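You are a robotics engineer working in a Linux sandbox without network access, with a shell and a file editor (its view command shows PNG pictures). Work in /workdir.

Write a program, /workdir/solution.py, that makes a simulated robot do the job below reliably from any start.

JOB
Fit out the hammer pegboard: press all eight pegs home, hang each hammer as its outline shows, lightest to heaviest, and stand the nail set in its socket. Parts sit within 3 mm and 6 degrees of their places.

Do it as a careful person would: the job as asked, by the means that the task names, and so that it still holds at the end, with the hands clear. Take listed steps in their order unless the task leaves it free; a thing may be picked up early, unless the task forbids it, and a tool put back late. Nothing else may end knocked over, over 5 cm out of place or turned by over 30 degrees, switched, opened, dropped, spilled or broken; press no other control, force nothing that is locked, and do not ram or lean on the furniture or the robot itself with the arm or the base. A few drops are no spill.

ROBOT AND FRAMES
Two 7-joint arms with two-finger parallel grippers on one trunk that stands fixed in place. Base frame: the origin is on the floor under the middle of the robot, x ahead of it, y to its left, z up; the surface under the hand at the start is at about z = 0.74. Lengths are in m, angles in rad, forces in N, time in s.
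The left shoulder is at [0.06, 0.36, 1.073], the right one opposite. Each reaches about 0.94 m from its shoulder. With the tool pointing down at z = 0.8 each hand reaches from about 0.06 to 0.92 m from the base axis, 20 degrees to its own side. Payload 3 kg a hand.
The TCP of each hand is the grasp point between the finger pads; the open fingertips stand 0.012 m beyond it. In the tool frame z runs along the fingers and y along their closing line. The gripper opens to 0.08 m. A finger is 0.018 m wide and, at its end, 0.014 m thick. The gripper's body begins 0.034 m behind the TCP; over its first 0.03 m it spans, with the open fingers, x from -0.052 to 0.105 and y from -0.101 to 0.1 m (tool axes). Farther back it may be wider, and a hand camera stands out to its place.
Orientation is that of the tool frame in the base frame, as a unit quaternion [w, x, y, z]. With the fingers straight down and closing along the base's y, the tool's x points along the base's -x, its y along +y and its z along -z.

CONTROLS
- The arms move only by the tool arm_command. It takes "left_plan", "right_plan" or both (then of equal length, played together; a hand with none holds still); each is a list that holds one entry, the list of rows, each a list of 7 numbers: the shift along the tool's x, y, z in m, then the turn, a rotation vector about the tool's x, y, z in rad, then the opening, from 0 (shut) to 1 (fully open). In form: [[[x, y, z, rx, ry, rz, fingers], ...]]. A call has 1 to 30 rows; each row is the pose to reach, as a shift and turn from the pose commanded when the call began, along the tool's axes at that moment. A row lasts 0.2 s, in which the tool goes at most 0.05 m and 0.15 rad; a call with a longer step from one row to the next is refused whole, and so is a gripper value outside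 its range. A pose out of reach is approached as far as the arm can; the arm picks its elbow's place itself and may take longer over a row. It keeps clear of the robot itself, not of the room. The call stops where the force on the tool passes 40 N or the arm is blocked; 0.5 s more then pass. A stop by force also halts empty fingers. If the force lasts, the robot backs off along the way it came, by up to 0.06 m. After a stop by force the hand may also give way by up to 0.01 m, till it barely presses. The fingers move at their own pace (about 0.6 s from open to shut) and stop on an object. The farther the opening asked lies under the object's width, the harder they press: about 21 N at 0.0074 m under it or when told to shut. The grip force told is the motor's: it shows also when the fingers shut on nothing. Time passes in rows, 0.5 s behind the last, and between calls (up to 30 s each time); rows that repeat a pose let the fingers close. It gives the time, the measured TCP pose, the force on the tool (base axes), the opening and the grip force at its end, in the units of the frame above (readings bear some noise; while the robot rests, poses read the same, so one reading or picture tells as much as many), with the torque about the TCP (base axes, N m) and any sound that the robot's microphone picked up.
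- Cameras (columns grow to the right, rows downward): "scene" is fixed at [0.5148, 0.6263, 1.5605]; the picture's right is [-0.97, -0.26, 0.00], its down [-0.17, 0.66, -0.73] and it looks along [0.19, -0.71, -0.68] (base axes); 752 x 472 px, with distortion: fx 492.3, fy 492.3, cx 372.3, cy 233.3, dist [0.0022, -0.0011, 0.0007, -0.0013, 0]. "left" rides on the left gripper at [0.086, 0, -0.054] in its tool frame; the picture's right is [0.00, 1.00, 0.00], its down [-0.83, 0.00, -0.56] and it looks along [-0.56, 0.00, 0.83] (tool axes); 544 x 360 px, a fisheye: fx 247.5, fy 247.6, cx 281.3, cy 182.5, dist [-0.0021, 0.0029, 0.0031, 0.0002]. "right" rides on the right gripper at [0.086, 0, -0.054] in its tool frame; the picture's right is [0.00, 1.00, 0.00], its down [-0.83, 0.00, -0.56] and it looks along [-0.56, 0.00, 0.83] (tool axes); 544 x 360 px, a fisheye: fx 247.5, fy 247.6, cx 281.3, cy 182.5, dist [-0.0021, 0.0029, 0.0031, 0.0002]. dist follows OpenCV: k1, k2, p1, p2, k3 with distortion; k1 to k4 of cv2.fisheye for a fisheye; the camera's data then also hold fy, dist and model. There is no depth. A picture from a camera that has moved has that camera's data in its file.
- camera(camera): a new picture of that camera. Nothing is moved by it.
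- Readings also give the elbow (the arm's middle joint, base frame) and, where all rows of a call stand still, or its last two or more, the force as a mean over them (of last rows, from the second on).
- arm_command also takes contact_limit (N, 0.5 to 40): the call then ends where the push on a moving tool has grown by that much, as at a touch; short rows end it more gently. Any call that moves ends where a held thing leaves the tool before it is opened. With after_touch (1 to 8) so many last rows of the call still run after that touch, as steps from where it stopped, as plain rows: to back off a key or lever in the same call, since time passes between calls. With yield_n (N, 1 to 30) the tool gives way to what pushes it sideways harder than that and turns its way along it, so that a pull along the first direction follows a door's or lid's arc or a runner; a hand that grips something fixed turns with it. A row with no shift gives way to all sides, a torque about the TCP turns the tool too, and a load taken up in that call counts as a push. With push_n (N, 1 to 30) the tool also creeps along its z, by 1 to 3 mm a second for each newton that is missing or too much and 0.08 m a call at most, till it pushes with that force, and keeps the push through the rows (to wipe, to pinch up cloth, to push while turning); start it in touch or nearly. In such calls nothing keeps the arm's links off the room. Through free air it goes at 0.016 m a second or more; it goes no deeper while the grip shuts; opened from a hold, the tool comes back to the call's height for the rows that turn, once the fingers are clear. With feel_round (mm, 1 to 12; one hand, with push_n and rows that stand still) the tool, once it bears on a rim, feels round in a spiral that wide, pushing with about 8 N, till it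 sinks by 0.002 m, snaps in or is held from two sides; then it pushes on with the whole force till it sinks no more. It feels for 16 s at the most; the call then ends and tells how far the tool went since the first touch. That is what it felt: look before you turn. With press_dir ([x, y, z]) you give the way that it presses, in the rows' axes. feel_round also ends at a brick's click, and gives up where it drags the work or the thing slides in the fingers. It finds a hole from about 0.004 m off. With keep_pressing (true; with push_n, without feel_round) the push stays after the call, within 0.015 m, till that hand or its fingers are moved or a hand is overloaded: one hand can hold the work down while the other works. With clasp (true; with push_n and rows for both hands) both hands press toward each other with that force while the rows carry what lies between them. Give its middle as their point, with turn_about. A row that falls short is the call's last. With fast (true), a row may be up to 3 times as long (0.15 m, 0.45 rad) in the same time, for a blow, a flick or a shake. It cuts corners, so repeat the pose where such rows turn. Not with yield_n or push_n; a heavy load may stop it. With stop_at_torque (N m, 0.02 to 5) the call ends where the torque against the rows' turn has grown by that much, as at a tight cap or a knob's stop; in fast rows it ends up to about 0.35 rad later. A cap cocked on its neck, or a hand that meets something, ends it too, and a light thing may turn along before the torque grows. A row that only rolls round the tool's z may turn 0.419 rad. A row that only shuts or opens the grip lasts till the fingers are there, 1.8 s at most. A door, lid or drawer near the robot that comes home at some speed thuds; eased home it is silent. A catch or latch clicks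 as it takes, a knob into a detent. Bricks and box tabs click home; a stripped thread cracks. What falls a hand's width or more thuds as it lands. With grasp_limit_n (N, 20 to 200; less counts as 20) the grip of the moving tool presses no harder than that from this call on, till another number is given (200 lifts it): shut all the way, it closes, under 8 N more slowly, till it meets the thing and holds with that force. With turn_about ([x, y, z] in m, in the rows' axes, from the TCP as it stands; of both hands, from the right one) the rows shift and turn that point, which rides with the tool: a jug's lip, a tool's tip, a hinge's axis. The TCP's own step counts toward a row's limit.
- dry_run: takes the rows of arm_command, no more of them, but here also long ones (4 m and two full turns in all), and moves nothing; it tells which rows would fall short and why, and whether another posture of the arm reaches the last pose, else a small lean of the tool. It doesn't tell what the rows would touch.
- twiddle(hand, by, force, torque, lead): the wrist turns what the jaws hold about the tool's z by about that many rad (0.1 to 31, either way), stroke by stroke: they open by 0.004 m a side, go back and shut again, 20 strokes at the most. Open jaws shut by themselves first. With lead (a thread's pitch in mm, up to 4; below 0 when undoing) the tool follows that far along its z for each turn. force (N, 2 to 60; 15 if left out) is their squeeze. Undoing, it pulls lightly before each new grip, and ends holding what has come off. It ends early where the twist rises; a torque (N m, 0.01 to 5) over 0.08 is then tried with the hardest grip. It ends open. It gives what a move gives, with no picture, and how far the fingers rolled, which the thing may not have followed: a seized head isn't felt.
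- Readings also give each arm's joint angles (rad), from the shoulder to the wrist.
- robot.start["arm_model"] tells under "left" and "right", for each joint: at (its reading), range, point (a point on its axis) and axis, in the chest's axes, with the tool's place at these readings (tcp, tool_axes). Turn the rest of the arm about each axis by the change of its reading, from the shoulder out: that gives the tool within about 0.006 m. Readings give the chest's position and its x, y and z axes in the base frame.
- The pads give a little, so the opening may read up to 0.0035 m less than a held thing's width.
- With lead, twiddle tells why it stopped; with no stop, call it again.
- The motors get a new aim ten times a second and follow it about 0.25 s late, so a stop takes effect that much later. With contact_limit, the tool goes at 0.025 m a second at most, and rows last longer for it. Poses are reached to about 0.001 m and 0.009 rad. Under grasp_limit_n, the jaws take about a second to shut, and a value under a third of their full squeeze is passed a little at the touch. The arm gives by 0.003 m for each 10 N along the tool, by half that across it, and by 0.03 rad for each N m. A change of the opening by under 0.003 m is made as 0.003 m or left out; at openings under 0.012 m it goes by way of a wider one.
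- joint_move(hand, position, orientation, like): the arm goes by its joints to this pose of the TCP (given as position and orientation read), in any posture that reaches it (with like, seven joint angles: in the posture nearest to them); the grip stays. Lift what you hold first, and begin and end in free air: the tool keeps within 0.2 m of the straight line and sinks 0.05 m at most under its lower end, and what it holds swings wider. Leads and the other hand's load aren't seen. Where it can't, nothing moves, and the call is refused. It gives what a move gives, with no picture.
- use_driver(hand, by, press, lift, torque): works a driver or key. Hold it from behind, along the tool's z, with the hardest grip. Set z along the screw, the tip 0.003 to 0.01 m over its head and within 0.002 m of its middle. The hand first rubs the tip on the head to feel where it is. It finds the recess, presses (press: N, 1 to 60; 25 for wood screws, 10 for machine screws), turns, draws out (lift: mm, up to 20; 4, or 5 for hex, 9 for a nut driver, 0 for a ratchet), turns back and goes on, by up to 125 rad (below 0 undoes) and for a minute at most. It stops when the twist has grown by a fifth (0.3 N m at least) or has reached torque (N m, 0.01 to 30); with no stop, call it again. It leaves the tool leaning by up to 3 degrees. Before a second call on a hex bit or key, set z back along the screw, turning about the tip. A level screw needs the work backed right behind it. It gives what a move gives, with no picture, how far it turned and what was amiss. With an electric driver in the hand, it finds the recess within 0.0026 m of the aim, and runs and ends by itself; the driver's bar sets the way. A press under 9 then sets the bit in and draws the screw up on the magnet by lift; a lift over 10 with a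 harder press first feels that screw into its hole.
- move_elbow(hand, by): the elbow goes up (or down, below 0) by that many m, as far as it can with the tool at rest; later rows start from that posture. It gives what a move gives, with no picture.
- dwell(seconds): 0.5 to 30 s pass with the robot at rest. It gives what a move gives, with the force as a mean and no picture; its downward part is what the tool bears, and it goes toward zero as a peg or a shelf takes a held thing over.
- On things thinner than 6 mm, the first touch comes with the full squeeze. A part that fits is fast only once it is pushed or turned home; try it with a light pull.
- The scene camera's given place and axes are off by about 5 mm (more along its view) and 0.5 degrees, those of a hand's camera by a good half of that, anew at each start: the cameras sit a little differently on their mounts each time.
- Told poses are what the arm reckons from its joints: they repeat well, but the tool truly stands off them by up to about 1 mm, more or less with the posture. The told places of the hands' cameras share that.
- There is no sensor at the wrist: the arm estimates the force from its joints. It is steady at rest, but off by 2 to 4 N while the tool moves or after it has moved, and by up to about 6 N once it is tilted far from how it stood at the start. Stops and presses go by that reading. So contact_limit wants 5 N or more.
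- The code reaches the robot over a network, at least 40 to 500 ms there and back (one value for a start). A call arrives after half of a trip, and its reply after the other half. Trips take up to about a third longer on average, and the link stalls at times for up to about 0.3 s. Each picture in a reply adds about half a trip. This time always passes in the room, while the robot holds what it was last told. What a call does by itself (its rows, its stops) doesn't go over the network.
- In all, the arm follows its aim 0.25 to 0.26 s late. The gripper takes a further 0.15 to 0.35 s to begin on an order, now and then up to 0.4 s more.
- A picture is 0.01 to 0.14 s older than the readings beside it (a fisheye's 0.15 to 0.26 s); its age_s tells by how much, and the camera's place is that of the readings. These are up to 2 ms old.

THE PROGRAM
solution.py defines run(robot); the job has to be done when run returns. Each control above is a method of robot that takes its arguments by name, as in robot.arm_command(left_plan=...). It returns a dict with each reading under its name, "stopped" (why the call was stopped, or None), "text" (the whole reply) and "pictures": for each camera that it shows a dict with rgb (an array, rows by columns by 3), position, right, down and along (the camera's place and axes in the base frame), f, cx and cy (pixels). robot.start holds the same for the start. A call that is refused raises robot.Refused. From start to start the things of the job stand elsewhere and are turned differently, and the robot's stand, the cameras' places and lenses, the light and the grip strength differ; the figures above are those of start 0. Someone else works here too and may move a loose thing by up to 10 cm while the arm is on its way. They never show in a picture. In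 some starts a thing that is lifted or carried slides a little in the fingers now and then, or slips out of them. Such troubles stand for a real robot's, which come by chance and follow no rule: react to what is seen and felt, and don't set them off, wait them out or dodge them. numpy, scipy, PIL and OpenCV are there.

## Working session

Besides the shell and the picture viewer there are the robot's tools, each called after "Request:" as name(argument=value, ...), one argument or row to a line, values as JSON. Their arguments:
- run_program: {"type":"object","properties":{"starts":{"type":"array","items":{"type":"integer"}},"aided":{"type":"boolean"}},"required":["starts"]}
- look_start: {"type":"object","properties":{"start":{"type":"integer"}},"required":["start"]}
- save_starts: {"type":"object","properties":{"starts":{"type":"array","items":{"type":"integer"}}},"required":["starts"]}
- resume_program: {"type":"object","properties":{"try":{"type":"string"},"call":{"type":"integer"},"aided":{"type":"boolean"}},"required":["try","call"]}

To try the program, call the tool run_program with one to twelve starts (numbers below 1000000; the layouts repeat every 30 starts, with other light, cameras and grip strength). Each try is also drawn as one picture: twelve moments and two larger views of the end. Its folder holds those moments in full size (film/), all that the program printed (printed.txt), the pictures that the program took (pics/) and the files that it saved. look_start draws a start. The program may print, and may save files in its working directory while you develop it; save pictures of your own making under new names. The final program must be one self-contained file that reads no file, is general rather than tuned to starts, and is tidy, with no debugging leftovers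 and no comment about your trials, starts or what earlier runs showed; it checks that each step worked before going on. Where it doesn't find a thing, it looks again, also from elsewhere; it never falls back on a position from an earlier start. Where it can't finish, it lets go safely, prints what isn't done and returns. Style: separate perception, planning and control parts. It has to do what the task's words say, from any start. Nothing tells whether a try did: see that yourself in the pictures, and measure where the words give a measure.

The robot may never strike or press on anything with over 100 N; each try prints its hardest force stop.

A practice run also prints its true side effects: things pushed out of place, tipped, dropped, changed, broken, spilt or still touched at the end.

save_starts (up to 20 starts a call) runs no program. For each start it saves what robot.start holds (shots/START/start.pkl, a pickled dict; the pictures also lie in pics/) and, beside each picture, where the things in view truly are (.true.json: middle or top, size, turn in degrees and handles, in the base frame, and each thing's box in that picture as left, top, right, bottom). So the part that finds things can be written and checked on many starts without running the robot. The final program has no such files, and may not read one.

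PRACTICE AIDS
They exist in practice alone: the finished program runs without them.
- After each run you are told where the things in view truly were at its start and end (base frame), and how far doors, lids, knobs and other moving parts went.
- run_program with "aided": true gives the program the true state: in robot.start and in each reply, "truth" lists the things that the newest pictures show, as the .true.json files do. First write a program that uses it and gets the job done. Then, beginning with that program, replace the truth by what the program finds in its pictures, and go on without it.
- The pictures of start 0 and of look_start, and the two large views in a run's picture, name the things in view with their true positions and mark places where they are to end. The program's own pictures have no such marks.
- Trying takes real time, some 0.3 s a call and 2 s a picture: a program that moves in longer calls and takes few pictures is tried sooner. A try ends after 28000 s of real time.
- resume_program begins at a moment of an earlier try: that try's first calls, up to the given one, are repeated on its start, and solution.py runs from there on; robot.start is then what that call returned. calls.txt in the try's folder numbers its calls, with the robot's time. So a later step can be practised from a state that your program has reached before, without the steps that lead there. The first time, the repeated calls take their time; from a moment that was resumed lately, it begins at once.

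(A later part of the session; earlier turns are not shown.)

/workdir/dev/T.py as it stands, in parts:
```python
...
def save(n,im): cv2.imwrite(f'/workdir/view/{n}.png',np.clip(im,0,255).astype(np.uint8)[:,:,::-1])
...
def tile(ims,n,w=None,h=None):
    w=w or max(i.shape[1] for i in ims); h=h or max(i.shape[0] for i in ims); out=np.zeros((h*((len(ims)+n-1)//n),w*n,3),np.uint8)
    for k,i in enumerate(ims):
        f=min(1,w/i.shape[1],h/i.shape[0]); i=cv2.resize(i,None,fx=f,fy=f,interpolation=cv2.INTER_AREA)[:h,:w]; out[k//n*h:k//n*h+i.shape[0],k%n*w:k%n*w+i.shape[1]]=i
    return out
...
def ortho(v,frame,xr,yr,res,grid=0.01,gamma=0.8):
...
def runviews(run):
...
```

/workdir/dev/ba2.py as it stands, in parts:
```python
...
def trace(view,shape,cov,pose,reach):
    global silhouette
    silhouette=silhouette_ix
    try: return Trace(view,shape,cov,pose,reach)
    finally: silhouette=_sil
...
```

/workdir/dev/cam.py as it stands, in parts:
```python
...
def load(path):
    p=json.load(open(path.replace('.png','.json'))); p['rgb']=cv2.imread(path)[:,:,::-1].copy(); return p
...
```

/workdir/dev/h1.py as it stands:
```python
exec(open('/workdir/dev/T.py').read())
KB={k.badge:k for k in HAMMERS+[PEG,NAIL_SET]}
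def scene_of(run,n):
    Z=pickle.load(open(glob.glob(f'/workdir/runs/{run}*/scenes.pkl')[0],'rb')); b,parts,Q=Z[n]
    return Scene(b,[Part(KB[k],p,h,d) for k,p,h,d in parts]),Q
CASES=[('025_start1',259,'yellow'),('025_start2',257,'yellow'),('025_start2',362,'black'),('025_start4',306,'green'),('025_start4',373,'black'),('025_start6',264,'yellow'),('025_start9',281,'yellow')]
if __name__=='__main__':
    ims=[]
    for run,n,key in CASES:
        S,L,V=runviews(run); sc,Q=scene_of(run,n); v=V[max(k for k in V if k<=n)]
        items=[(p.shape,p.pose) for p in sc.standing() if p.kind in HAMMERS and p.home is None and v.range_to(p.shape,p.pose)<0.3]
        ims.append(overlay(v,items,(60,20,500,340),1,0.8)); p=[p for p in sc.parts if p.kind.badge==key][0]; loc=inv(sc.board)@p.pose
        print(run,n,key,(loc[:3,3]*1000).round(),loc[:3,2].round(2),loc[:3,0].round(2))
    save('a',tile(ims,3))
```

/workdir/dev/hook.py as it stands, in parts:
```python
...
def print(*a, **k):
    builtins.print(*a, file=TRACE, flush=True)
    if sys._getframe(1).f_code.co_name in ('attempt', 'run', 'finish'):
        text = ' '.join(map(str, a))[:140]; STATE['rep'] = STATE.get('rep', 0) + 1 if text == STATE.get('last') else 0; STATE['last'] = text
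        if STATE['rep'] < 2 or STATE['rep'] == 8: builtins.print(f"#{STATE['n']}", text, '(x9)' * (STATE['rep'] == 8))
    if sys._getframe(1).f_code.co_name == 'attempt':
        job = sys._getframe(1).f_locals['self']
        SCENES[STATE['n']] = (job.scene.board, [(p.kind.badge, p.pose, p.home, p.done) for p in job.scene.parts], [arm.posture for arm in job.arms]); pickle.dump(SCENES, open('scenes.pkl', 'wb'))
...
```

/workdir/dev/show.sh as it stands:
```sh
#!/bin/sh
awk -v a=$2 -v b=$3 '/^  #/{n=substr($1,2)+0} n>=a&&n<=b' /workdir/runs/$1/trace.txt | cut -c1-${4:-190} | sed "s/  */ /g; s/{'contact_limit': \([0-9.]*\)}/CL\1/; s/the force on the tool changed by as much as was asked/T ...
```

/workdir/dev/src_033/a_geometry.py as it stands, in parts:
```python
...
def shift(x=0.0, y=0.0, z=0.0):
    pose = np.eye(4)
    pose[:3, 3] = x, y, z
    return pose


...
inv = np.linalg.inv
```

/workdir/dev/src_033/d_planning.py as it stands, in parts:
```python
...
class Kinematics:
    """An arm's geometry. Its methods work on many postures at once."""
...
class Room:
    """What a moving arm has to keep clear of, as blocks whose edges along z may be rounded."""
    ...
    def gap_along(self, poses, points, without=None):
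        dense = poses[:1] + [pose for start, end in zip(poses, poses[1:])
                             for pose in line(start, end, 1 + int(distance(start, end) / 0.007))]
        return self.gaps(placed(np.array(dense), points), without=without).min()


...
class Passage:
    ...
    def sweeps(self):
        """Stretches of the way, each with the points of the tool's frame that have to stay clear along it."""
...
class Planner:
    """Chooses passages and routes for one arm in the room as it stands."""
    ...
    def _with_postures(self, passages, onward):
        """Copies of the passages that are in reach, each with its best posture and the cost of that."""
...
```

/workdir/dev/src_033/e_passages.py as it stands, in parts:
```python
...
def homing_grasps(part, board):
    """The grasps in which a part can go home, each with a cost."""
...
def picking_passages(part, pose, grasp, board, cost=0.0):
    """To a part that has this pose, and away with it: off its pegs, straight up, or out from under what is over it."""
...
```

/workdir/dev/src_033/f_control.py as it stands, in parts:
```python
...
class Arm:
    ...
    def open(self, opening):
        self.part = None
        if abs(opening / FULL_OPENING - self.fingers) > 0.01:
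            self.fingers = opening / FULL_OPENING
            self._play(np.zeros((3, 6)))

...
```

Request:
run_program(
  starts=[4,5,6,7,8,9],
  aided=true,
)

```text
start 4: the program ran to its end; ended at 2014 s after 896 calls; force stops 0; side effects: none; picture: runs/034_start4/film.png
truly, at the start (base frame, m): yellow tack hammer middle [0.662, -0.077, 0.748], turned -100.0 degrees; green curved claw hammer middle [0.703, -0.244, 0.751], turned -86.0 degrees; black straight claw hammer middle [0.679, 0.333, 0.752], turned -91.0 degrees; white cross peen hammer middle [0.744, 0.167, 0.753], turned -100.0 degrees; nail set middle [0.684, -0.334, 0.756], turned -90.0 degrees; hammer peg middle [0.622, 0.059, 0.782], turned -90.0 degrees; hammer peg middle [0.622, 0.011, 0.782], turned -90.0 degrees; hammer peg middle [0.664, 0.059, 0.782], turned -90.0 degrees; hammer peg middle [0.664, 0.011, 0.782], turned -90.0 degrees; hammer peg middle [0.706, 0.059, 0.782], turned -90.0 degrees; hammer peg middle [0.706, 0.011, 0.782], turned -90.0 degrees; hammer peg middle [0.748, 0.059, 0.782], turned -90.0 degrees; hammer peg middle [0.748, 0.011, 0.782], turned -90.0 degrees
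truly, at the end (base frame, m): yellow tack hammer middle [0.856, 0.239, 0.917], turned -90.0 degrees; green curved claw hammer middle [0.854, 0.121, 0.905], turned -91.0 degrees; black straight claw hammer middle [0.852, -0.021, 0.901], turned -89.0 degrees; white cross peen hammer middle [0.85, -0.145, 0.909], turned -89.0 degrees; nail set middle [0.841, -0.208, 0.877], turned -180.0 degrees; hammer peg middle [0.848, -0.165, 0.991], turned -90.0 degrees; hammer peg middle [0.848, -0.119, 0.991], turned 92.0 degrees; hammer peg middle [0.848, 0.007, 1.001], turned 91.0 degrees; hammer peg middle [0.848, -0.042, 1.007], turned 90.0 degrees; hammer peg middle [0.848, 0.145, 1.006], turned 89.0 degrees; hammer peg middle [0.848, 0.099, 1.001], turned 91.0 degrees; hammer peg middle [0.848, 0.256, 1.008], turned -118.0 degrees; hammer peg middle [0.848, 0.214, 1.008], turned 92.0 degrees
#140 peg 4 from the left: it didn't snap in 
lay drag lay | #435 drop at [-129. -311.  166.]
rake | #477 drop at [-133. -370.   62.]
#490 nail set: things lie otherwise than they did 
rake | #516 drop at [-134. -370.   89.]
#537 nail set: things lie otherwise than they did 
#583 nail set: no grasp takes it home 
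rake rake rake lay | #597 drop at [-134. -370.   56.]
lay | #654 drop at [-133. -346.  104.]
#678 nail set: it slipped out of the fingers 
#687 nail set: things lie otherwise than they did 
 | #698 drop at [-134. -371.   57.]
 | #715 drop at [-134. -370.   97.]
#732 nail set: things lie otherwise than they did 
#746 nail set: no grasp takes it home 
#755 nail set: it slipped out of the fingers 
drag lay | #806 drop at [-134. -370.   89.]
#896 Done: the pegs, the hammers and the nail set are home. 
rake lay
#896 calls 896 t 2014.0 cpu 485.964562187

start 5: the program ran to its end; ended at 1401 s after 607 calls; force stops 0; side effects: none; picture: runs/034_start5/film.png
truly, at the start (base frame, m): yellow tack hammer middle [0.704, -0.148, 0.748], turned -97.0 degrees; green curved claw hammer middle [0.717, -0.276, 0.751], turned -94.0 degrees; black straight claw hammer middle [0.668, 0.284, 0.752], turned -84.0 degrees; white cross peen hammer middle [0.703, 0.137, 0.753], turned -98.0 degrees; nail set middle [0.684, -0.384, 0.756], turned -90.0 degrees; hammer peg middle [0.622, 0.009, 0.782], turned -90.0 degrees; hammer peg middle [0.622, -0.039, 0.782], turned -90.0 degrees; hammer peg middle [0.664, 0.009, 0.782], turned -90.0 degrees; hammer peg middle [0.664, -0.039, 0.782], turned -90.0 degrees; hammer peg middle [0.706, 0.009, 0.782], turned -90.0 degrees; hammer peg middle [0.706, -0.039, 0.782], turned -90.0 degrees; hammer peg middle [0.748, 0.009, 0.782], turned -90.0 degrees; hammer peg middle [0.748, -0.039, 0.782], turned -90.0 degrees
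truly, at the end (base frame, m): yellow tack hammer middle [0.856, 0.19, 0.917], turned -90.0 degrees; green curved claw hammer middle [0.854, 0.071, 0.905], turned -90.0 degrees; black straight claw hammer middle [0.854, -0.072, 0.9], turned -89.0 degrees; white cross peen hammer middle [0.85, -0.194, 0.909], turned -90.0 degrees; nail set middle [0.838, -0.501, 0.747], turned -145.0 degrees; hammer peg middle [0.848, 0.164, 1.008], turned 90.0 degrees; hammer peg middle [0.848, 0.206, 1.008], turned -90.0 degrees; hammer peg middle [0.848, 0.095, 1.006], turned 90.0 degrees; hammer peg middle [0.848, 0.048, 1.001], turned 89.0 degrees; hammer peg middle [0.848, -0.044, 1.0], turned 89.0 degrees; hammer peg middle [0.848, -0.093, 1.007], turned 37.0 degrees; hammer peg middle [0.848, -0.215, 0.991], turned -88.0 degrees; hammer peg middle [0.848, -0.169, 0.991], turned -90.0 degrees
lay drag | #400 drop at [-116. -281.  210.]
 | #428 drop at [-132. -370.   30.]
 | #446 drop at [-130. -334.  121.]
 | #474 drop at [-131. -371.   63.]
#486 nail set: things lie otherwise than they did 
 | #499 drop at [-134. -371.   54.]
 | #529 drop at [-135. -322.  133.]
#545 nail set: no grasp takes it home 
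#550 nail set: no grasp takes it home 
#578 nail set: no grasp takes it home (x9)
#607 Not done: nail set. 

#607 calls 607 t 1400.5 cpu 265.181427923

start 6: the program ran to its end; ended at 994 s after 453 calls; force stops 0; side effects: none; picture: runs/034_start6/film.png
truly, at the start (base frame, m): yellow tack hammer middle [0.701, -0.135, 0.748], turned -96.0 degrees; green curved claw hammer middle [0.679, -0.31, 0.751], turned -88.0 degrees; black straight claw hammer middle [0.691, 0.288, 0.752], turned -84.0 degrees; white cross peen hammer middle [0.709, 0.111, 0.753], turned -100.0 degrees; nail set middle [0.684, -0.384, 0.756], turned -90.0 degrees; hammer peg middle [0.622, 0.009, 0.782], turned -90.0 degrees; hammer peg middle [0.622, -0.039, 0.782], turned -90.0 degrees; hammer peg middle [0.664, 0.009, 0.782], turned -90.0 degrees; hammer peg middle [0.664, -0.039, 0.782], turned -90.0 degrees; hammer peg middle [0.706, 0.009, 0.782], turned -90.0 degrees; hammer peg middle [0.706, -0.039, 0.782], turned -90.0 degrees; hammer peg middle [0.748, 0.009, 0.782], turned -90.0 degrees; hammer peg middle [0.748, -0.039, 0.782], turned -90.0 degrees
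truly, at the end (base frame, m): yellow tack hammer middle [0.856, 0.188, 0.917], turned -90.0 degrees; green curved claw hammer middle [0.853, 0.071, 0.905], turned -90.0 degrees; black straight claw hammer middle [0.854, -0.072, 0.901], turned -90.0 degrees; white cross peen hammer middle [0.851, -0.194, 0.909], turned -90.0 degrees; nail set middle [0.853, -0.49, 0.747], turned -147.0 degrees; hammer peg middle [0.848, 0.164, 1.008], turned 90.0 degrees; hammer peg middle [0.848, 0.206, 1.008], turned -90.0 degrees; hammer peg middle [0.848, 0.095, 1.006], turned 90.0 degrees; hammer peg middle [0.848, 0.048, 1.001], turned 89.0 degrees; hammer peg middle [0.848, -0.044, 1.0], turned 90.0 degrees; hammer peg middle [0.848, -0.093, 1.007], turned 56.0 degrees; hammer peg middle [0.848, -0.215, 0.991], turned -88.0 degrees; hammer peg middle [0.848, -0.169, 0.991], turned -90.0 degrees
 | #369 drop at [-137. -323.  128.]
#385 nail set: no grasp takes it home 
#390 nail set: no grasp takes it home 
#423 nail set: no grasp takes it home (x9)
#453 Not done: nail set. 

#453 calls 453 t 993.7 cpu 224.145051168

start 7: the program ran to its end; ended at 1126 s after 500 calls; force stops 0; side effects: none; picture: runs/034_start7/film.png
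truly, at the start (base frame, m): yellow tack hammer middle [0.671, -0.143, 0.748], turned -85.0 degrees; green curved claw hammer middle [0.697, -0.284, 0.751], turned -80.0 degrees; black straight claw hammer middle [0.71, 0.289, 0.752], turned -83.0 degrees; white cross peen hammer middle [0.693, 0.098, 0.753], turned -101.0 degrees; nail set middle [0.684, -0.384, 0.756], turned -90.0 degrees; hammer peg middle [0.622, 0.009, 0.782], turned -90.0 degrees; hammer peg middle [0.622, -0.039, 0.782], turned -90.0 degrees; hammer peg middle [0.664, 0.009, 0.782], turned -90.0 degrees; hammer peg middle [0.664, -0.039, 0.782], turned -90.0 degrees; hammer peg middle [0.706, 0.009, 0.782], turned -90.0 degrees; hammer peg middle [0.706, -0.039, 0.782], turned -90.0 degrees; hammer peg middle [0.748, 0.009, 0.782], turned -90.0 degrees; hammer peg middle [0.748, -0.039, 0.782], turned -90.0 degrees
truly, at the end (base frame, m): yellow tack hammer middle [0.856, 0.189, 0.917], turned -90.0 degrees; green curved claw hammer middle [0.853, 0.071, 0.905], turned -91.0 degrees; black straight claw hammer middle [0.854, -0.071, 0.9], turned -90.0 degrees; white cross peen hammer middle [0.854, -0.194, 0.909], turned -91.0 degrees; nail set middle [0.753, -0.469, 0.745], turned 100.0 degrees; hammer peg middle [0.848, 0.164, 1.008], turned 90.0 degrees; hammer peg middle [0.848, 0.206, 1.008], turned -90.0 degrees; hammer peg middle [0.848, 0.095, 1.006], turned 90.0 degrees; hammer peg middle [0.848, 0.048, 1.001], turned 89.0 degrees; hammer peg middle [0.848, -0.044, 1.001], turned 90.0 degrees; hammer peg middle [0.848, -0.093, 1.007], turned 37.0 degrees; hammer peg middle [0.848, -0.215, 0.99], turned -86.0 degrees; hammer peg middle [0.848, -0.169, 0.99], turned -89.0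 degrees
#351 16 oz cross peen hammer: it doesn't sit right 
#351 16 oz cross peen hammer: no grasp takes it home 
#351 16 oz cross peen hammer: no grasp takes it home 
#351 16 oz cross peen hammer: no grasp takes it home (x9)
 | #366 drop at [-134. -368.   56.]
 | #395 drop at [-131. -314.  161.]
 | #425 drop at [-131. -333.  118.]
#441 nail set: things lie otherwise than they did 
#447 nail set: no grasp takes it home 
#450 nail set: no grasp takes it home 
#473 nail set: no grasp takes it home (x9)
#500 Not done: nail set. 

#500 calls 500 t 1126.2 cpu 267.287366931

start 8: the program ran to its end; ended at 1573 s after 813 calls; force stops 0; side effects: none; picture: runs/034_start8/film.png
truly, at the start (base frame, m): yellow tack hammer middle [0.664, -0.158, 0.748], turned -80.0 degrees; green curved claw hammer middle [0.717, -0.298, 0.751], turned -97.0 degrees; black straight claw hammer middle [0.714, 0.261, 0.752], turned -90.0 degrees; white cross peen hammer middle [0.658, 0.111, 0.753], turned -92.0 degrees; nail set middle [0.684, -0.384, 0.756], turned -90.0 degrees; hammer peg middle [0.622, 0.009, 0.782], turned -90.0 degrees; hammer peg middle [0.622, -0.039, 0.782], turned -90.0 degrees; hammer peg middle [0.664, 0.009, 0.782], turned -90.0 degrees; hammer peg middle [0.664, -0.039, 0.782], turned -90.0 degrees; hammer peg middle [0.706, 0.009, 0.782], turned -90.0 degrees; hammer peg middle [0.706, -0.039, 0.782], turned -90.0 degrees; hammer peg middle [0.748, 0.009, 0.782], turned -90.0 degrees; hammer peg middle [0.748, -0.039, 0.782], turned -90.0 degrees
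truly, at the end (base frame, m): yellow tack hammer middle [0.855, 0.19, 0.917], turned -91.0 degrees; green curved claw hammer middle [0.854, 0.071, 0.904], turned -90.0 degrees; black straight claw hammer middle [0.853, -0.072, 0.901], turned -90.0 degrees; white cross peen hammer middle [0.852, -0.194, 0.909], turned -90.0 degrees; nail set middle [0.839, -0.259, 0.877], turned 0.0 degrees; hammer peg middle [0.848, 0.164, 1.008], turned 89.0 degrees; hammer peg middle [0.848, 0.206, 1.008], turned -90.0 degrees; hammer peg middle [0.848, 0.095, 1.005], turned 90.0 degrees; hammer peg middle [0.848, 0.048, 1.001], turned 89.0 degrees; hammer peg middle [0.848, -0.044, 1.0], turned 90.0 degrees; hammer peg middle [0.848, -0.093, 1.007], turned 44.0 degrees; hammer peg middle [0.848, -0.215, 0.99], turned -87.0 degrees; hammer peg middle [0.848, -0.169, 0.991], turned -90.0 degrees
#353 16 oz cross peen hammer: it doesn't sit right 
 | #387 drop at [-133. -369.   96.]
 | #413 drop at [-133. -370.   31.]
 | #441 drop at [-133. -369.   74.]
 | #476 drop at [-115. -305.  186.]
drag lay | #541 drop at [-133. -369.   88.]
#553 nail set: things lie otherwise than they did 
 | #566 drop at [-134. -325.  128.]
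drag | #613 drop at [-133. -348.   99.]
#652 nail set: it slipped out of the fingers 
#675 nail set: it slipped out of the fingers 
lay | #705 drop at [-134. -362.   90.]
#813 Done: the pegs, the hammers and the nail set are home. 
lay
#813 calls 813 t 1572.9 cpu 194.013277986

start 9: the program ran to its end; ended at 1531 s after 737 calls; force stops 0; side effects: none; picture: runs/034_start9/film.png
truly, at the start (base frame, m): yellow tack hammer middle [0.71, -0.177, 0.748], turned -85.0 degrees; green curved claw hammer middle [0.688, -0.299, 0.751], turned -92.0 degrees; black straight claw hammer middle [0.693, 0.226, 0.752], turned -89.0 degrees; white cross peen hammer middle [0.714, 0.094, 0.753], turned -82.0 degrees; nail set middle [0.684, -0.384, 0.756], turned -90.0 degrees; hammer peg middle [0.622, 0.009, 0.782], turned -90.0 degrees; hammer peg middle [0.622, -0.039, 0.782], turned -90.0 degrees; hammer peg middle [0.664, 0.009, 0.782], turned -90.0 degrees; hammer peg middle [0.664, -0.039, 0.782], turned -90.0 degrees; hammer peg middle [0.706, 0.009, 0.782], turned -90.0 degrees; hammer peg middle [0.706, -0.039, 0.782], turned -90.0 degrees; hammer peg middle [0.748, 0.009, 0.782], turned -90.0 degrees; hammer peg middle [0.748, -0.039, 0.782], turned -90.0 degrees
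truly, at the end (base frame, m): yellow tack hammer middle [0.856, 0.19, 0.917], turned -90.0 degrees; green curved claw hammer middle [0.853, 0.071, 0.905], turned -90.0 degrees; black straight claw hammer middle [0.853, -0.071, 0.901], turned -90.0 degrees; white cross peen hammer middle [0.851, -0.194, 0.909], turned -90.0 degrees; nail set middle [0.839, -0.26, 0.877], turned -91.0 degrees; hammer peg middle [0.848, 0.164, 1.008], turned 90.0 degrees; hammer peg middle [0.848, 0.206, 1.008], turned -90.0 degrees; hammer peg middle [0.848, 0.095, 1.006], turned 90.0 degrees; hammer peg middle [0.848, 0.048, 1.001], turned 89.0 degrees; hammer peg middle [0.848, -0.044, 1.0], turned 89.0 degrees; hammer peg middle [0.848, -0.093, 1.007], turned 61.0 degrees; hammer peg middle [0.848, -0.215, 0.991], turned -88.0 degrees; hammer peg middle [0.848, -0.169, 0.991], turned -90.0 degrees
#381 nail set: things lie otherwise than they did 
lay | #395 drop at [-113. -276.  217.]
#426 nail set: things lie otherwise than they did 
rake rake lay | #460 drop at [-133. -369.   61.]
#473 nail set: the fingers didn't close on it 
 | #498 drop at [-134. -369.   89.]
 | #534 drop at [-134. -360.   91.]
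lay | #584 drop at [-134. -370.   88.]
#595 nail set: things lie otherwise than they did 
lay | #633 drop at [-133. -370.   61.]
#651 nail set: things lie otherwise than they did 
 | #663 drop at [-134. -370.   96.]
 | #682 drop at [-134. -370.   32.]
#737 Done: the pegs, the hammers and the nail set are home. 

#737 calls 737 t 1531.4 cpu 247.082318606
```

```bash
cd /workdir && dev/show.sh 034_start7 338 351 200 | head -30; dev/show.sh 034_start8 340 362 200 | head -40
```

```text
 #338 t=676 joint r [638.6 -61.9 966.3] F[0.4, 1.7, -6.9] o19.8 
 #339 t=677 joint r [ 666.1 -120.5 976.5] F[1.5, 0.2, -8.6] o19.8 
 #340 t=679 joint r [ 735.7 -192. 966. ] F[1.7, 0.6, -7.5] o19.8 
 #341 t=681 arm_c r [ 765.2 -191.9 966.3] F[1.2, 0.0, -5.9] o19.8 CL15 
fit_held white s=0.98 v=0.46 w=0.97 moved [ 0.2 -0.2 0.6 0.1 12.2 1. ] err [ 1.4 0.7 -0.2] truth [ 755. -195. 920.] yaw -89.0 tilt 14 (0.4s)
fit_board s=0.99 v=0.09 w=0.98 [869.6 -13.3 739.8] yaw 0.22 (0.3s)
gap 3.0
 #344 t=685 arm_c r [ 767.4 -191. 965.7] F[2.7, 0.5, -6.2] o19.8 
 #345 t=690 arm_c r [ 846.7 -190.7 964.5] F[0.8, 0.7, -6.3] o20.1 CL9.0 
 #346 t=692 arm_c r [ 847.3 -191.3 961.9] F[3.5, 0.4, -0.3] o20.1 CL7 
 #347 t=693 arm_c r [ 847.6 -191.3 961. ] F[1.9, 0.3, 3.9] o20.1 CL5 
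 #348 t=696 arm_c r [ 847.9 -191.2 961.1] F[2.1, 0.8, -1.4] o42.9 
 #349 t=699 arm_c r [ 762.1 -191.4 957.6] F[2.6, 0.7, -2.2] o42.9 
fit_placed white s=0.95 v=0.64 w=0.94 off [ 0.6 0.5 0.2 0.4 -2.9 -6.4] err [2.2 1.7 0.9] truth [ 854. -194. 909.] yaw -91.0 tilt 3 (0.1s)
misplacement 0.97 (0.0s)
16 oz cross peen hammer: it doesn't sit right
plan_fetch None (0.7s)
plan_fetch None (0.8s)
16 oz cross peen hammer: no grasp takes it home
plan_fetch None (0.8s)
16 oz cross peen hammer: no grasp takes it home
plan_fetch None (0.8s)
plan_fetch None (0.7s)
16 oz cross peen hammer: no grasp takes it home
plan_fetch None (0.8s)
plan_fetch None (0.7s)
plan_fetch None (0.8s)
16 oz cross peen hammer: no grasp takes it home
plan_fetch None (0.8s)
plan_fetch None (0.7s)
 #340 t=646 joint r [622.9 -52.9 966.5] F[0.8, 1.6, -4.5] o19.8 
 #341 t=647 joint r [ 668.7 -128.5 975.6] F[0.7, -0.6, -3.5] o19.8 
 #342 t=649 joint r [ 735. -191.9 966. ] F[2.2, 0.0, -4.6] o19.8 
 #343 t=651 arm_c r [ 764.9 -192.1 966.3] F[1.6, -0.6, -4.3] o19.8 CL15 
fit_held white s=0.96 v=0.44 w=0.94 moved [-1.6 -0.4 -0.1 0.1 12.8 1.4] err [-0.1 0.6 0.3] truth [ 754. -195. 919.] yaw -89.0 tilt 14 (0.2s)
fit_board s=0.96 v=0.08 w=0.94 [870. -13.1 740.3] yaw 0.26 (0.2s)
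gap 2.4
 #346 t=654 arm_c r [ 768.3 -192.2 965.7] F[2.9, -0.8, -3.4] o19.8 
 #347 t=660 arm_c r [ 848. -191.7 966.2] F[2.9, -0.3, -4.7] o19.8 CL9.0 
 #348 t=661 arm_c r [ 848.4 -190.7 962. ] F[2.9, 0.0, -4.0] o19.8 CL7 
 #349 t=662 arm_c r [ 848.6 -191.1 958.9] F[3.0, -0.3, -4.0] o19.8 CL5 
 #350 t=664 arm_c r [ 848.6 -191.1 958.9] F[2.8, -0.4, 1.0] o42.8 
 #351 t=668 arm_c r [ 763.3 -191. 958.3] F[3.5, -2.2, 1.5] o42.8 
fit_placed white s=0.98 v=0.61 w=0.98 off [-0.2 -0.3 0.7 0.7 -3. -0.2] err [5. 2.2 2. ] truth [ 851. -194. 909.] yaw -90.0 tilt 1 (0.1s)
misplacement 0.93 (0.0s)
16 oz cross peen hammer: it doesn't sit right
plan_fetch right white cost 0.74 (0.6s)
 #354 t=671 joint r [ 765.6 -192.1 958.4] F[3.2, -2.2, 1.4] o42.8 
gap 3.3
 #355 t=673 arm_c r [ 808.9 -192.1 958.6] F[2.8, -1.9, 0.5] o42.8 CL15 
 #356 t=678 arm_c r [ 850.4 -192. 958.6] F[2.8, -1.8, 0.8] o42.8 CL9.0 
 #357 t=680 arm_c r [ 850.9 -192.2 958.6] F[2.0, -1.9, 1.1] o19.8 
 #358 t=681 arm_c r [ 850.8 -192. 960.7] F[2.3, -1.5, -3.9] o19.8 
 #359 t=682 arm_c r [ 847.7 -192.1 966. ] F[2.9, -0.9, -2.7] o19.8 
 #360 t=685 arm_c r [ 737.6 -191.2 965.4] F[3.3, -1.1, -3.6] o19.8 
 #361 t=686 joint r [ 735.9 -192.1 966. ] F[3.4, -0.6, -4.0] o19.8 
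 #362 t=688 arm_c r [ 766.7 -191.7 965.6] F[2.6, -1.1, -3.7] o19.8 CL15 
fit_held white s=0.94 v=0.49 w=0.92 moved [-1.5 -0.1 -0.8 -0. 1.8 0.1] err [0.4 1.1 0.8] truth [ 763. -195. 916.] yaw -90.0 tilt 3 (0.1s)
fit_board s=0.85 v=0.06 w=0.82 [870.1 -13.4 740.1] yaw 0.12 (0.2s)
gap 2.9
```

```bash
cd /workdir && cat dev/v1.py; grep -n "update red" runs/034_start5/trace.txt | tail -3; export OMP_NUM_THREADS=1; cat > dev/d6.py <<'E'
exec(open('/workdir/dev/T.py').read())
ims=[]
for run,n in (('034_start5',550),('034_start6',390),('034_start7',450),('034_start7',351),('034_start8',353)):
    S,L,V=runviews(run); v=V[max(k for k in V if k<=n)]; ims.append(np.uint8(255*(v.rgb/255)**0.7))
save('a',tile(ims,3))
E
python3 dev/d6.py
```

```text
exec(open('/workdir/dev/T.py').read())
ims=[]
for run,a,b,n in [x.split(':') for x in sys.argv[1:]]:
    S,L,V=runviews(run)
    for k in [k for k in V if int(a)<=k<=int(b)][:int(n)]:
        im=np.ascontiguousarray(np.clip(255*(V[k].rgb/255)**0.8,0,255).astype(np.uint8)); cv2.putText(im,f'{run[9:]} {k} {V[k].hand}',(10,20),0,0.6,(255,0,0),2); ims.append(im)
save('a',tile(ims,3))
707:update red [ 0. -0.  0. -0. -0. -0.] err [ 1.3 -2.  -2. ] truth [ 838. -501.  747.] yaw -145.0 tilt 91
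716:update red [-0.  0. -0. -0. -0.  0.] err [ 1.3 -2.  -2. ] truth [ 838. -501.  747.] yaw -145.0 tilt 91
725:update red [ 0.  -0.  -0.1  0.  -0.   0. ] err [ 1.3 -2.1 -2. ] truth [ 838. -501.  747.] yaw -145.0 tilt 91
```

View /workdir/view/a.png

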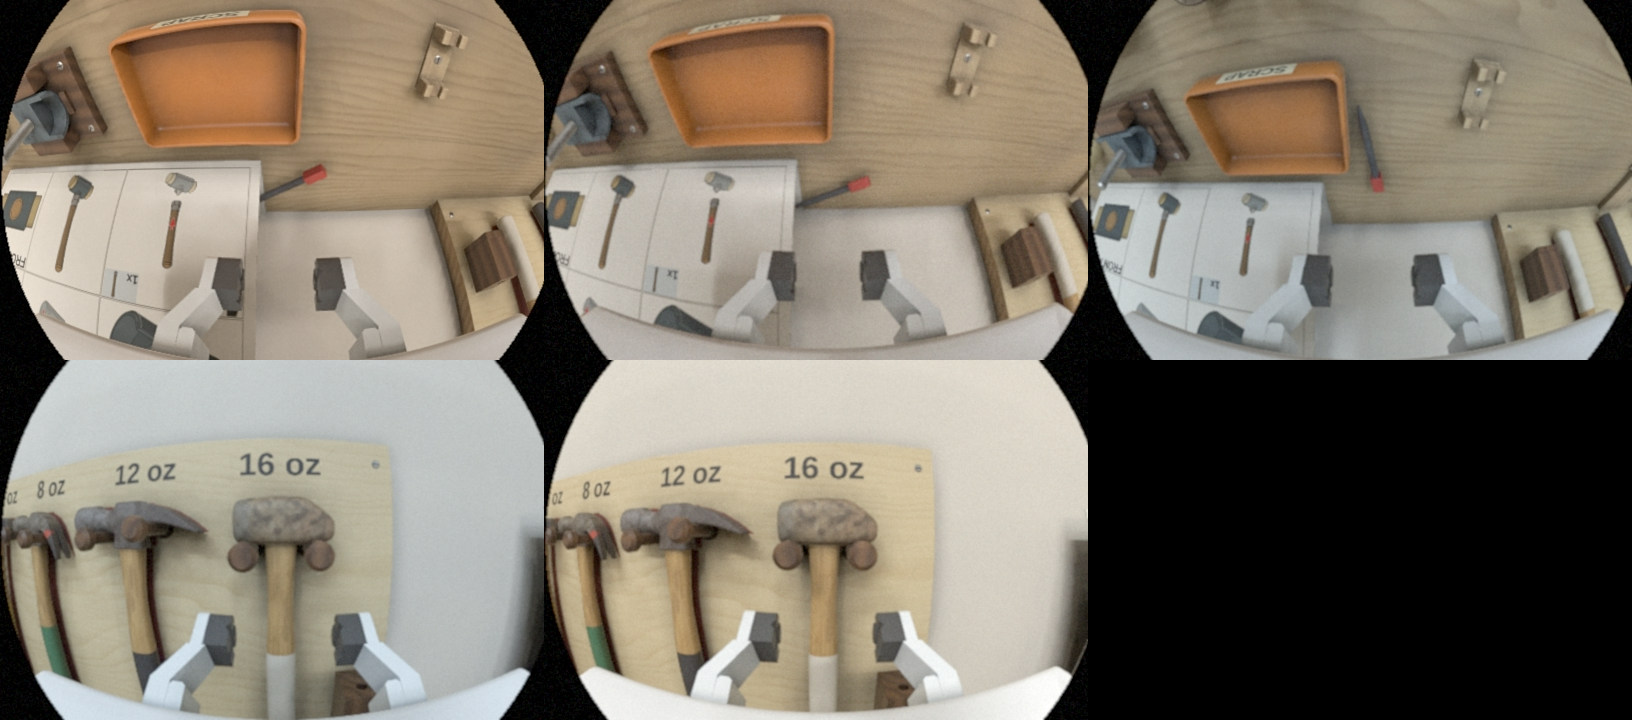

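```bash
cd /workdir && export OMP_NUM_THREADS=1; cat > dev/d7.py <<'E'
exec(open('/workdir/dev/h1.py').read().split('CASES=')[0])
for run in ('034_start7','034_start8','034_start9'):
    S,L,V=runviews(run); last=None
    for n,v in V.items():
        T=[(round(t['centre'][2]*1000),t['tilt'],round(t['yaw'])) for t in v.truth if t['name']=='hammer peg' and t['centre'][1]<-0.15 and t['centre'][2]>0.95 and t['centre'][0]>0.84]
        H=[(np.round(np.array(t['centre'])*1000).tolist(),t['tilt']) for t in v.truth if 'white' in t['name'] and t['centre'][0]>0.84]
        if len(T)==2 and (T,H)!=last: print(run,n,T,H); last=(T,H)
run='034_start7'; sc,Q=scene_of(run,351); S,L,V=runviews(run); b=sc.board
K={h:Kinematics(S['arm_model'][h],S['chest position']) for h in('left','right')}
part=[p for p in sc.parts if p.kind.badge=='white'][0]; P=Planner(K['right'],Q[1],Room(sc))
for g,c in homing_grasps(part,b):
    for pose in (part.pose,b@part.home):
        p=picking_passages(part,pose,g,b)[0]; print([round(P.room.gap_along(x,y,part)*1000,1) for x,y in p.sweeps()],len(P._with_postures([p],None)))
print(json.load(open(glob.glob('/workdir/shots/7/pics/*scene.true.json')[0])).__repr__()[:1500])
E
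python3 dev/d7.py
```

```text
034_start7 227 [(991, 90, -90), (991, 90, -90)] []
034_start7 351 [(990, 92, -86), (990, 93, -89)] [([854.0, -194.0, 909.0], 3)]
034_start8 231 [(992, 90, -91), (991, 90, -90)] []
034_start8 353 [(991, 91, -88), (991, 91, -90)] [([851.0, -194.0, 909.0], 1)]
034_start8 364 [(991, 91, -88), (991, 91, -90)] []
034_start8 372 [(990, 92, -87), (991, 92, -90)] [([852.0, -194.0, 909.0], 2)]
034_start9 228 [(991, 90, -90), (991, 90, -90)] []
034_start9 374 [(991, 91, -88), (991, 91, -90)] [([851.0, -194.0, 909.0], 1)]
[np.float64(-0.7), np.float64(0.7), np.float64(3.6)] 1
[np.float64(7.5), np.float64(3.0), np.float64(3.6)] 1
[np.float64(-0.8), np.float64(0.6), np.float64(3.6)] 1
[np.float64(7.5), np.float64(3.8), np.float64(3.6)] 1
{'time_s': 0.0, 'things': [{'name': 'yellow tack hammer', 'centre': [0.671, -0.143, 0.748], 'size': [0.078, 0.018, 0.225], 'yaw': -85.0, 'tilt': 90, 'foot_top_z': [0.739, 0.758], 'box': [328, 292, 437, 325]}, {'name': 'green curved claw hammer', 'centre': [0.697, -0.284, 0.751], 'size': [0.096, 0.023, 0.25], 'yaw': -80.0, 'tilt': 90, 'foot_top_z': [0.739, 0.764], 'box': [323, 341, 456, 393]}, {'name': 'black straight claw hammer', 'centre': [0.71, 0.289, 0.752], 'size': [0.124, 0.026, 0.258], 'yaw': -83.0, 'tilt': 90, 'foot_top_z': [0.737, 0.766], 'box': [363, 153, 460, 190]}, {'name': 'white cross peen hammer', 'centre': [0.693, 0.098, 0.753], 'size': [0.07, 0.032, 0.24], 'yaw': -101.0, 'tilt': 89, 'foot_top_z': [0.733, 0.774], 'box': [352, 207, 451, 246]}, {'name': 'nail set', 'centre': [0.684, -0.384, 0.756], 'size': [0.011, 0.011, 0.104], 'yaw': -90.0, 'tilt': 90, 'foot_top_z': [0.75, 0.762], 'box': [349, 417, 408, 428]}, {'name': 'hammer peg', 'centre': [0.622, 0.009, 0.782], 'size': [0.018, 0.018, 0.072], 'yaw': -90.0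, 'tilt': 0, 'foot_top_z': [0.746, 0.818], 'box': [363, 228, 371, 249]}, {'name': 'hammer peg', 'centre': [0.622, -0.039, 0.782], 'size': [0.018, 0.018, 0.072], 'yaw': -90.0, 'tilt': 0, 'foot_top_z': [0.746, 0.818], 'box': [360, 244, 369, 266]}, {'name': 'hammer peg', 'centre': [0.664, 0.009, 0.782], 'size': [0.018, 0.018, 0.072], 'yaw': -90.0, 'tilt': 0, 'foot_top_z': [0.746, 0.818], 'box': [382, 229, 390, 250]}, {'name': 'hammer peg', 'centre': [0.664, -0
```

```bash
cd /workdir && cat dev/fin.py | head -20; ls runs/033_start64254; cat > dev/d8.py <<'E'
import re,glob,numpy as np,collections
np.set_printoptions(precision=1,suppress=True,linewidth=200)
R=collections.defaultdict(list)
for f in sorted(sum([glob.glob(f'/workdir/runs/{p}_*/trace.txt') for p in '024 027 030 031 032 033 034'.split()],[])):
    L=open(f).read().split('\n'); 
    for i,l in enumerate(L):
        if "'contact_limit': 7" in l:
            try:
                F=[np.array(eval(re.search(r'F(\[.*?\])',x).group(1))) for x in L[i-1:i+4]]; P=[np.array(re.search(r'\[(.*?)\]',x).group(1).split(),float) for x in L[i-1:i+3]]
            except Exception: continue
            m=re.match(r'fit_placed (\w+).*off \[(.*?)\]',L[i+4])
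            if not m: continue
            off=np.array(m.group(2).split(),float); held=[x for x in L[i-6:i] if x.startswith('fit_held')]; piv=float(re.search(r'moved \[(.*?)\]',held[-1]).group(1).split()[4]) if held else 0
            mis=float(L[i+5].split()[1]) if L[i+5].startswith('mispl') else -1
            R[m.group(1)].append((f.split('/')[-2],np.r_[F[1][2]-F[0][2],F[2][2]-F[0][2],F[2][2]-F[3][2],P[1][2]-P[2][2],piv,off[0],off[4],off[5],mis*10]))
for k,v in R.items():
    A=np.array([x[1] for x in v]); print(k,len(A),'dF over, dF home, push, lowered, pivot, offx, tilt, roll, mis*10'); print(np.quantile(A,[0,.1,.5,.9,1],axis=0))
    for n,a in v:
        if a[2]>3 or a[-1]>8: print('  ',n,a)
E
python3 dev/d8.py
```

```text
# final true poses from the text of run_program is not saved; summarise traces instead
import sys,glob,re
for d in sorted(glob.glob(f'/workdir/runs/{sys.argv[1]}*')):
    t=open(d+'/trace.txt').read()
    print(d.split('/')[-1], 'mis', re.findall(r'misplacement (\S+)',t)[8:], 'held', min(map(float,re.findall(r'fit_held \w+ s=(\S+)',t))), 'board', min(map(float,re.findall(r'fit_board s=(\S+)',t))))
calls.txt
film
film.png
log.pkl
pics
printed.txt
solution.py
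trace.txt
yellow 64 dF over, dF home, push, lowered, pivot, offx, tilt, roll, mis*10
[[-1.4 -1.8 -2.2  2.1 -1.6 -0.2 -1.8 -2.   2.9]
 [-0.5 -0.4 -1.9  2.5 -0.9  0.1 -1.6 -1.   4.3]
 [ 0.5  0.8 -1.4  2.8 -0.   0.9 -1.1  1.1  5.8]
 [ 1.8  2.2 -0.8  3.3  0.8  1.5 -0.6  2.8  8.2]
 [ 2.8  3.2  0.4  3.9  1.6  1.7 -0.3  4.9  8.9]]
   024_start32056 [ 1.   1.9 -1.4  2.6 -0.2  0.3 -0.3 -1.5  8.3]
   024_start35149 [-1.   0.  -2.   3.2  0.2  0.9 -1.6  1.1  8.1]
   027_start42062 [ 1.1  0.4 -1.4  2.6 -0.2  0.7 -1.2 -0.4  8.2]
   031_start24 [ 0.5 -0.9 -2.1  2.7 -0.3  0.1 -1.6 -1.1  8.3]
   031_start29 [ 0.1 -0.2 -2.1  2.5 -0.1  0.1 -1.1 -0.7  8.4]
   033_start66296 [ 0.   1.  -1.5  3.4  0.1  1.5 -1.8  2.8  8.8]
   034_start5 [ 2.8  0.8 -1.3  2.8  0.1  1.1 -1.   2.4  8.9]
   034_start9 [ 0.3  1.  -1.4  2.8  0.7  0.5 -1.3 -2.   8.2]
green 67 dF over, dF home, push, lowered, pivot, offx, tilt, roll, mis*10
[[-1.5 -1.7 -4.3  0.5 -1.1  0.  -1.2 -1.5  1.4]
 [-0.7 -0.8 -3.5  2.4 -0.5  0.7 -0.9 -0.2  2.1]
 [ 0.6  0.8 -2.5  2.8  0.4  1.1 -0.3  0.9  3.9]
 [ 2.   2.  -1.5  3.4  2.2  1.7  0.2  1.9  5.5]
 [ 3.5  5.5  0.6  3.8  7.4  2.4  0.9  2.7 12.1]]
   030_start63233 [ 1.1  3.4 -1.5  2.9 -0.   1.5  0.8  0.3 12.1]
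black 66 dF over, dF home, push, lowered, pivot, offx, tilt, roll, mis*10
[[-2.3 -1.5 -5.4  0.9  0.1 -0.8 -1.8 -1.6  1.1]
 [-0.8 -0.3 -4.7  2.1  0.9 -0.2 -1.2 -0.7  1.6]
 [ 0.5  0.7 -3.6  2.7 11.   0.5 -0.4  0.1  3. ]
 [ 1.6  2.1 -2.4  3.3 14.8  1.1  0.2  0.8  4.6]
 [ 2.7  6.   0.8  3.8 16.8  2.1  1.3  1.   5.5]]
white 68 dF over, dF home, push, lowered, pivot, offx, tilt, roll, mis*10
[[-1.2 -0.7 -6.8  0.9  1.8 -1.4 -3.1 -6.4  2.6]
 [-0.6 -0.  -5.1  2.   6.8 -1.  -2.4 -3.4  4.2]
 [ 0.6  1.6 -3.9  2.4 11.8 -0.4 -1.8 -0.5  5.8]
 [ 1.6  3.8 -2.4  2.9 13.3  0.2 -1.2  1.   7.9]
 [ 6.  10.2  5.3  3.2 18.4  1.2 -0.6  4.   9.9]]
   024_start34128 [ 0.6  3.2 -2.2  1.8 14.6 -0.2 -3.1  0.3  9.9]
   027_start47167 [ 0.4  0.5 -4.6  2.8 11.7 -0.9 -1.7 -2.6  8.6]
   034_start6 [-0.5  0.4 -3.7  2.4 12.4  0.  -2.3 -4.9  8.6]
   034_start7 [ 6.  10.2  5.3  0.9 12.2  0.6 -2.9 -6.4  9.7]
   034_start8 [ 0.7  0.7 -5.   3.1 12.8 -0.2 -3.  -0.2  9.3]
   034_start8 [ 0.5  2.1 -3.2  2.2  1.8  0.  -2.4  0.1  8.2]
```

```bash
cd /workdir && export OMP_NUM_THREADS=1; cat > dev/d9.py <<'E'
exec(open('/workdir/dev/h1.py').read().split('CASES=')[0])
ims=[]
for run,n,ks in (('034_start7',450,(450,441)),('034_start5',550,(550,))):
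    S,L,V=runviews(run); sc,Q=scene_of(run,n); b=sc.board
    for k in ks:
        v=V[max(j for j in V if j<=k)]; print(k,(inv(b)@v.pose)[:3,3])
        for z in (0,0.03): ims.append(ortho(v,b@shift(z=z),(-0.34,0.04),(-0.68,-0.38),0.0006,0.02))
save('a',tile(ims[:2]+ims[4:6],4))
E
python3 dev/d9.py
```

```text
450 [-0.2757 -0.4545  0.1643]
441 [-0.0656 -0.4508  0.1503]
550 [-0.2362 -0.4867  0.1634]
```

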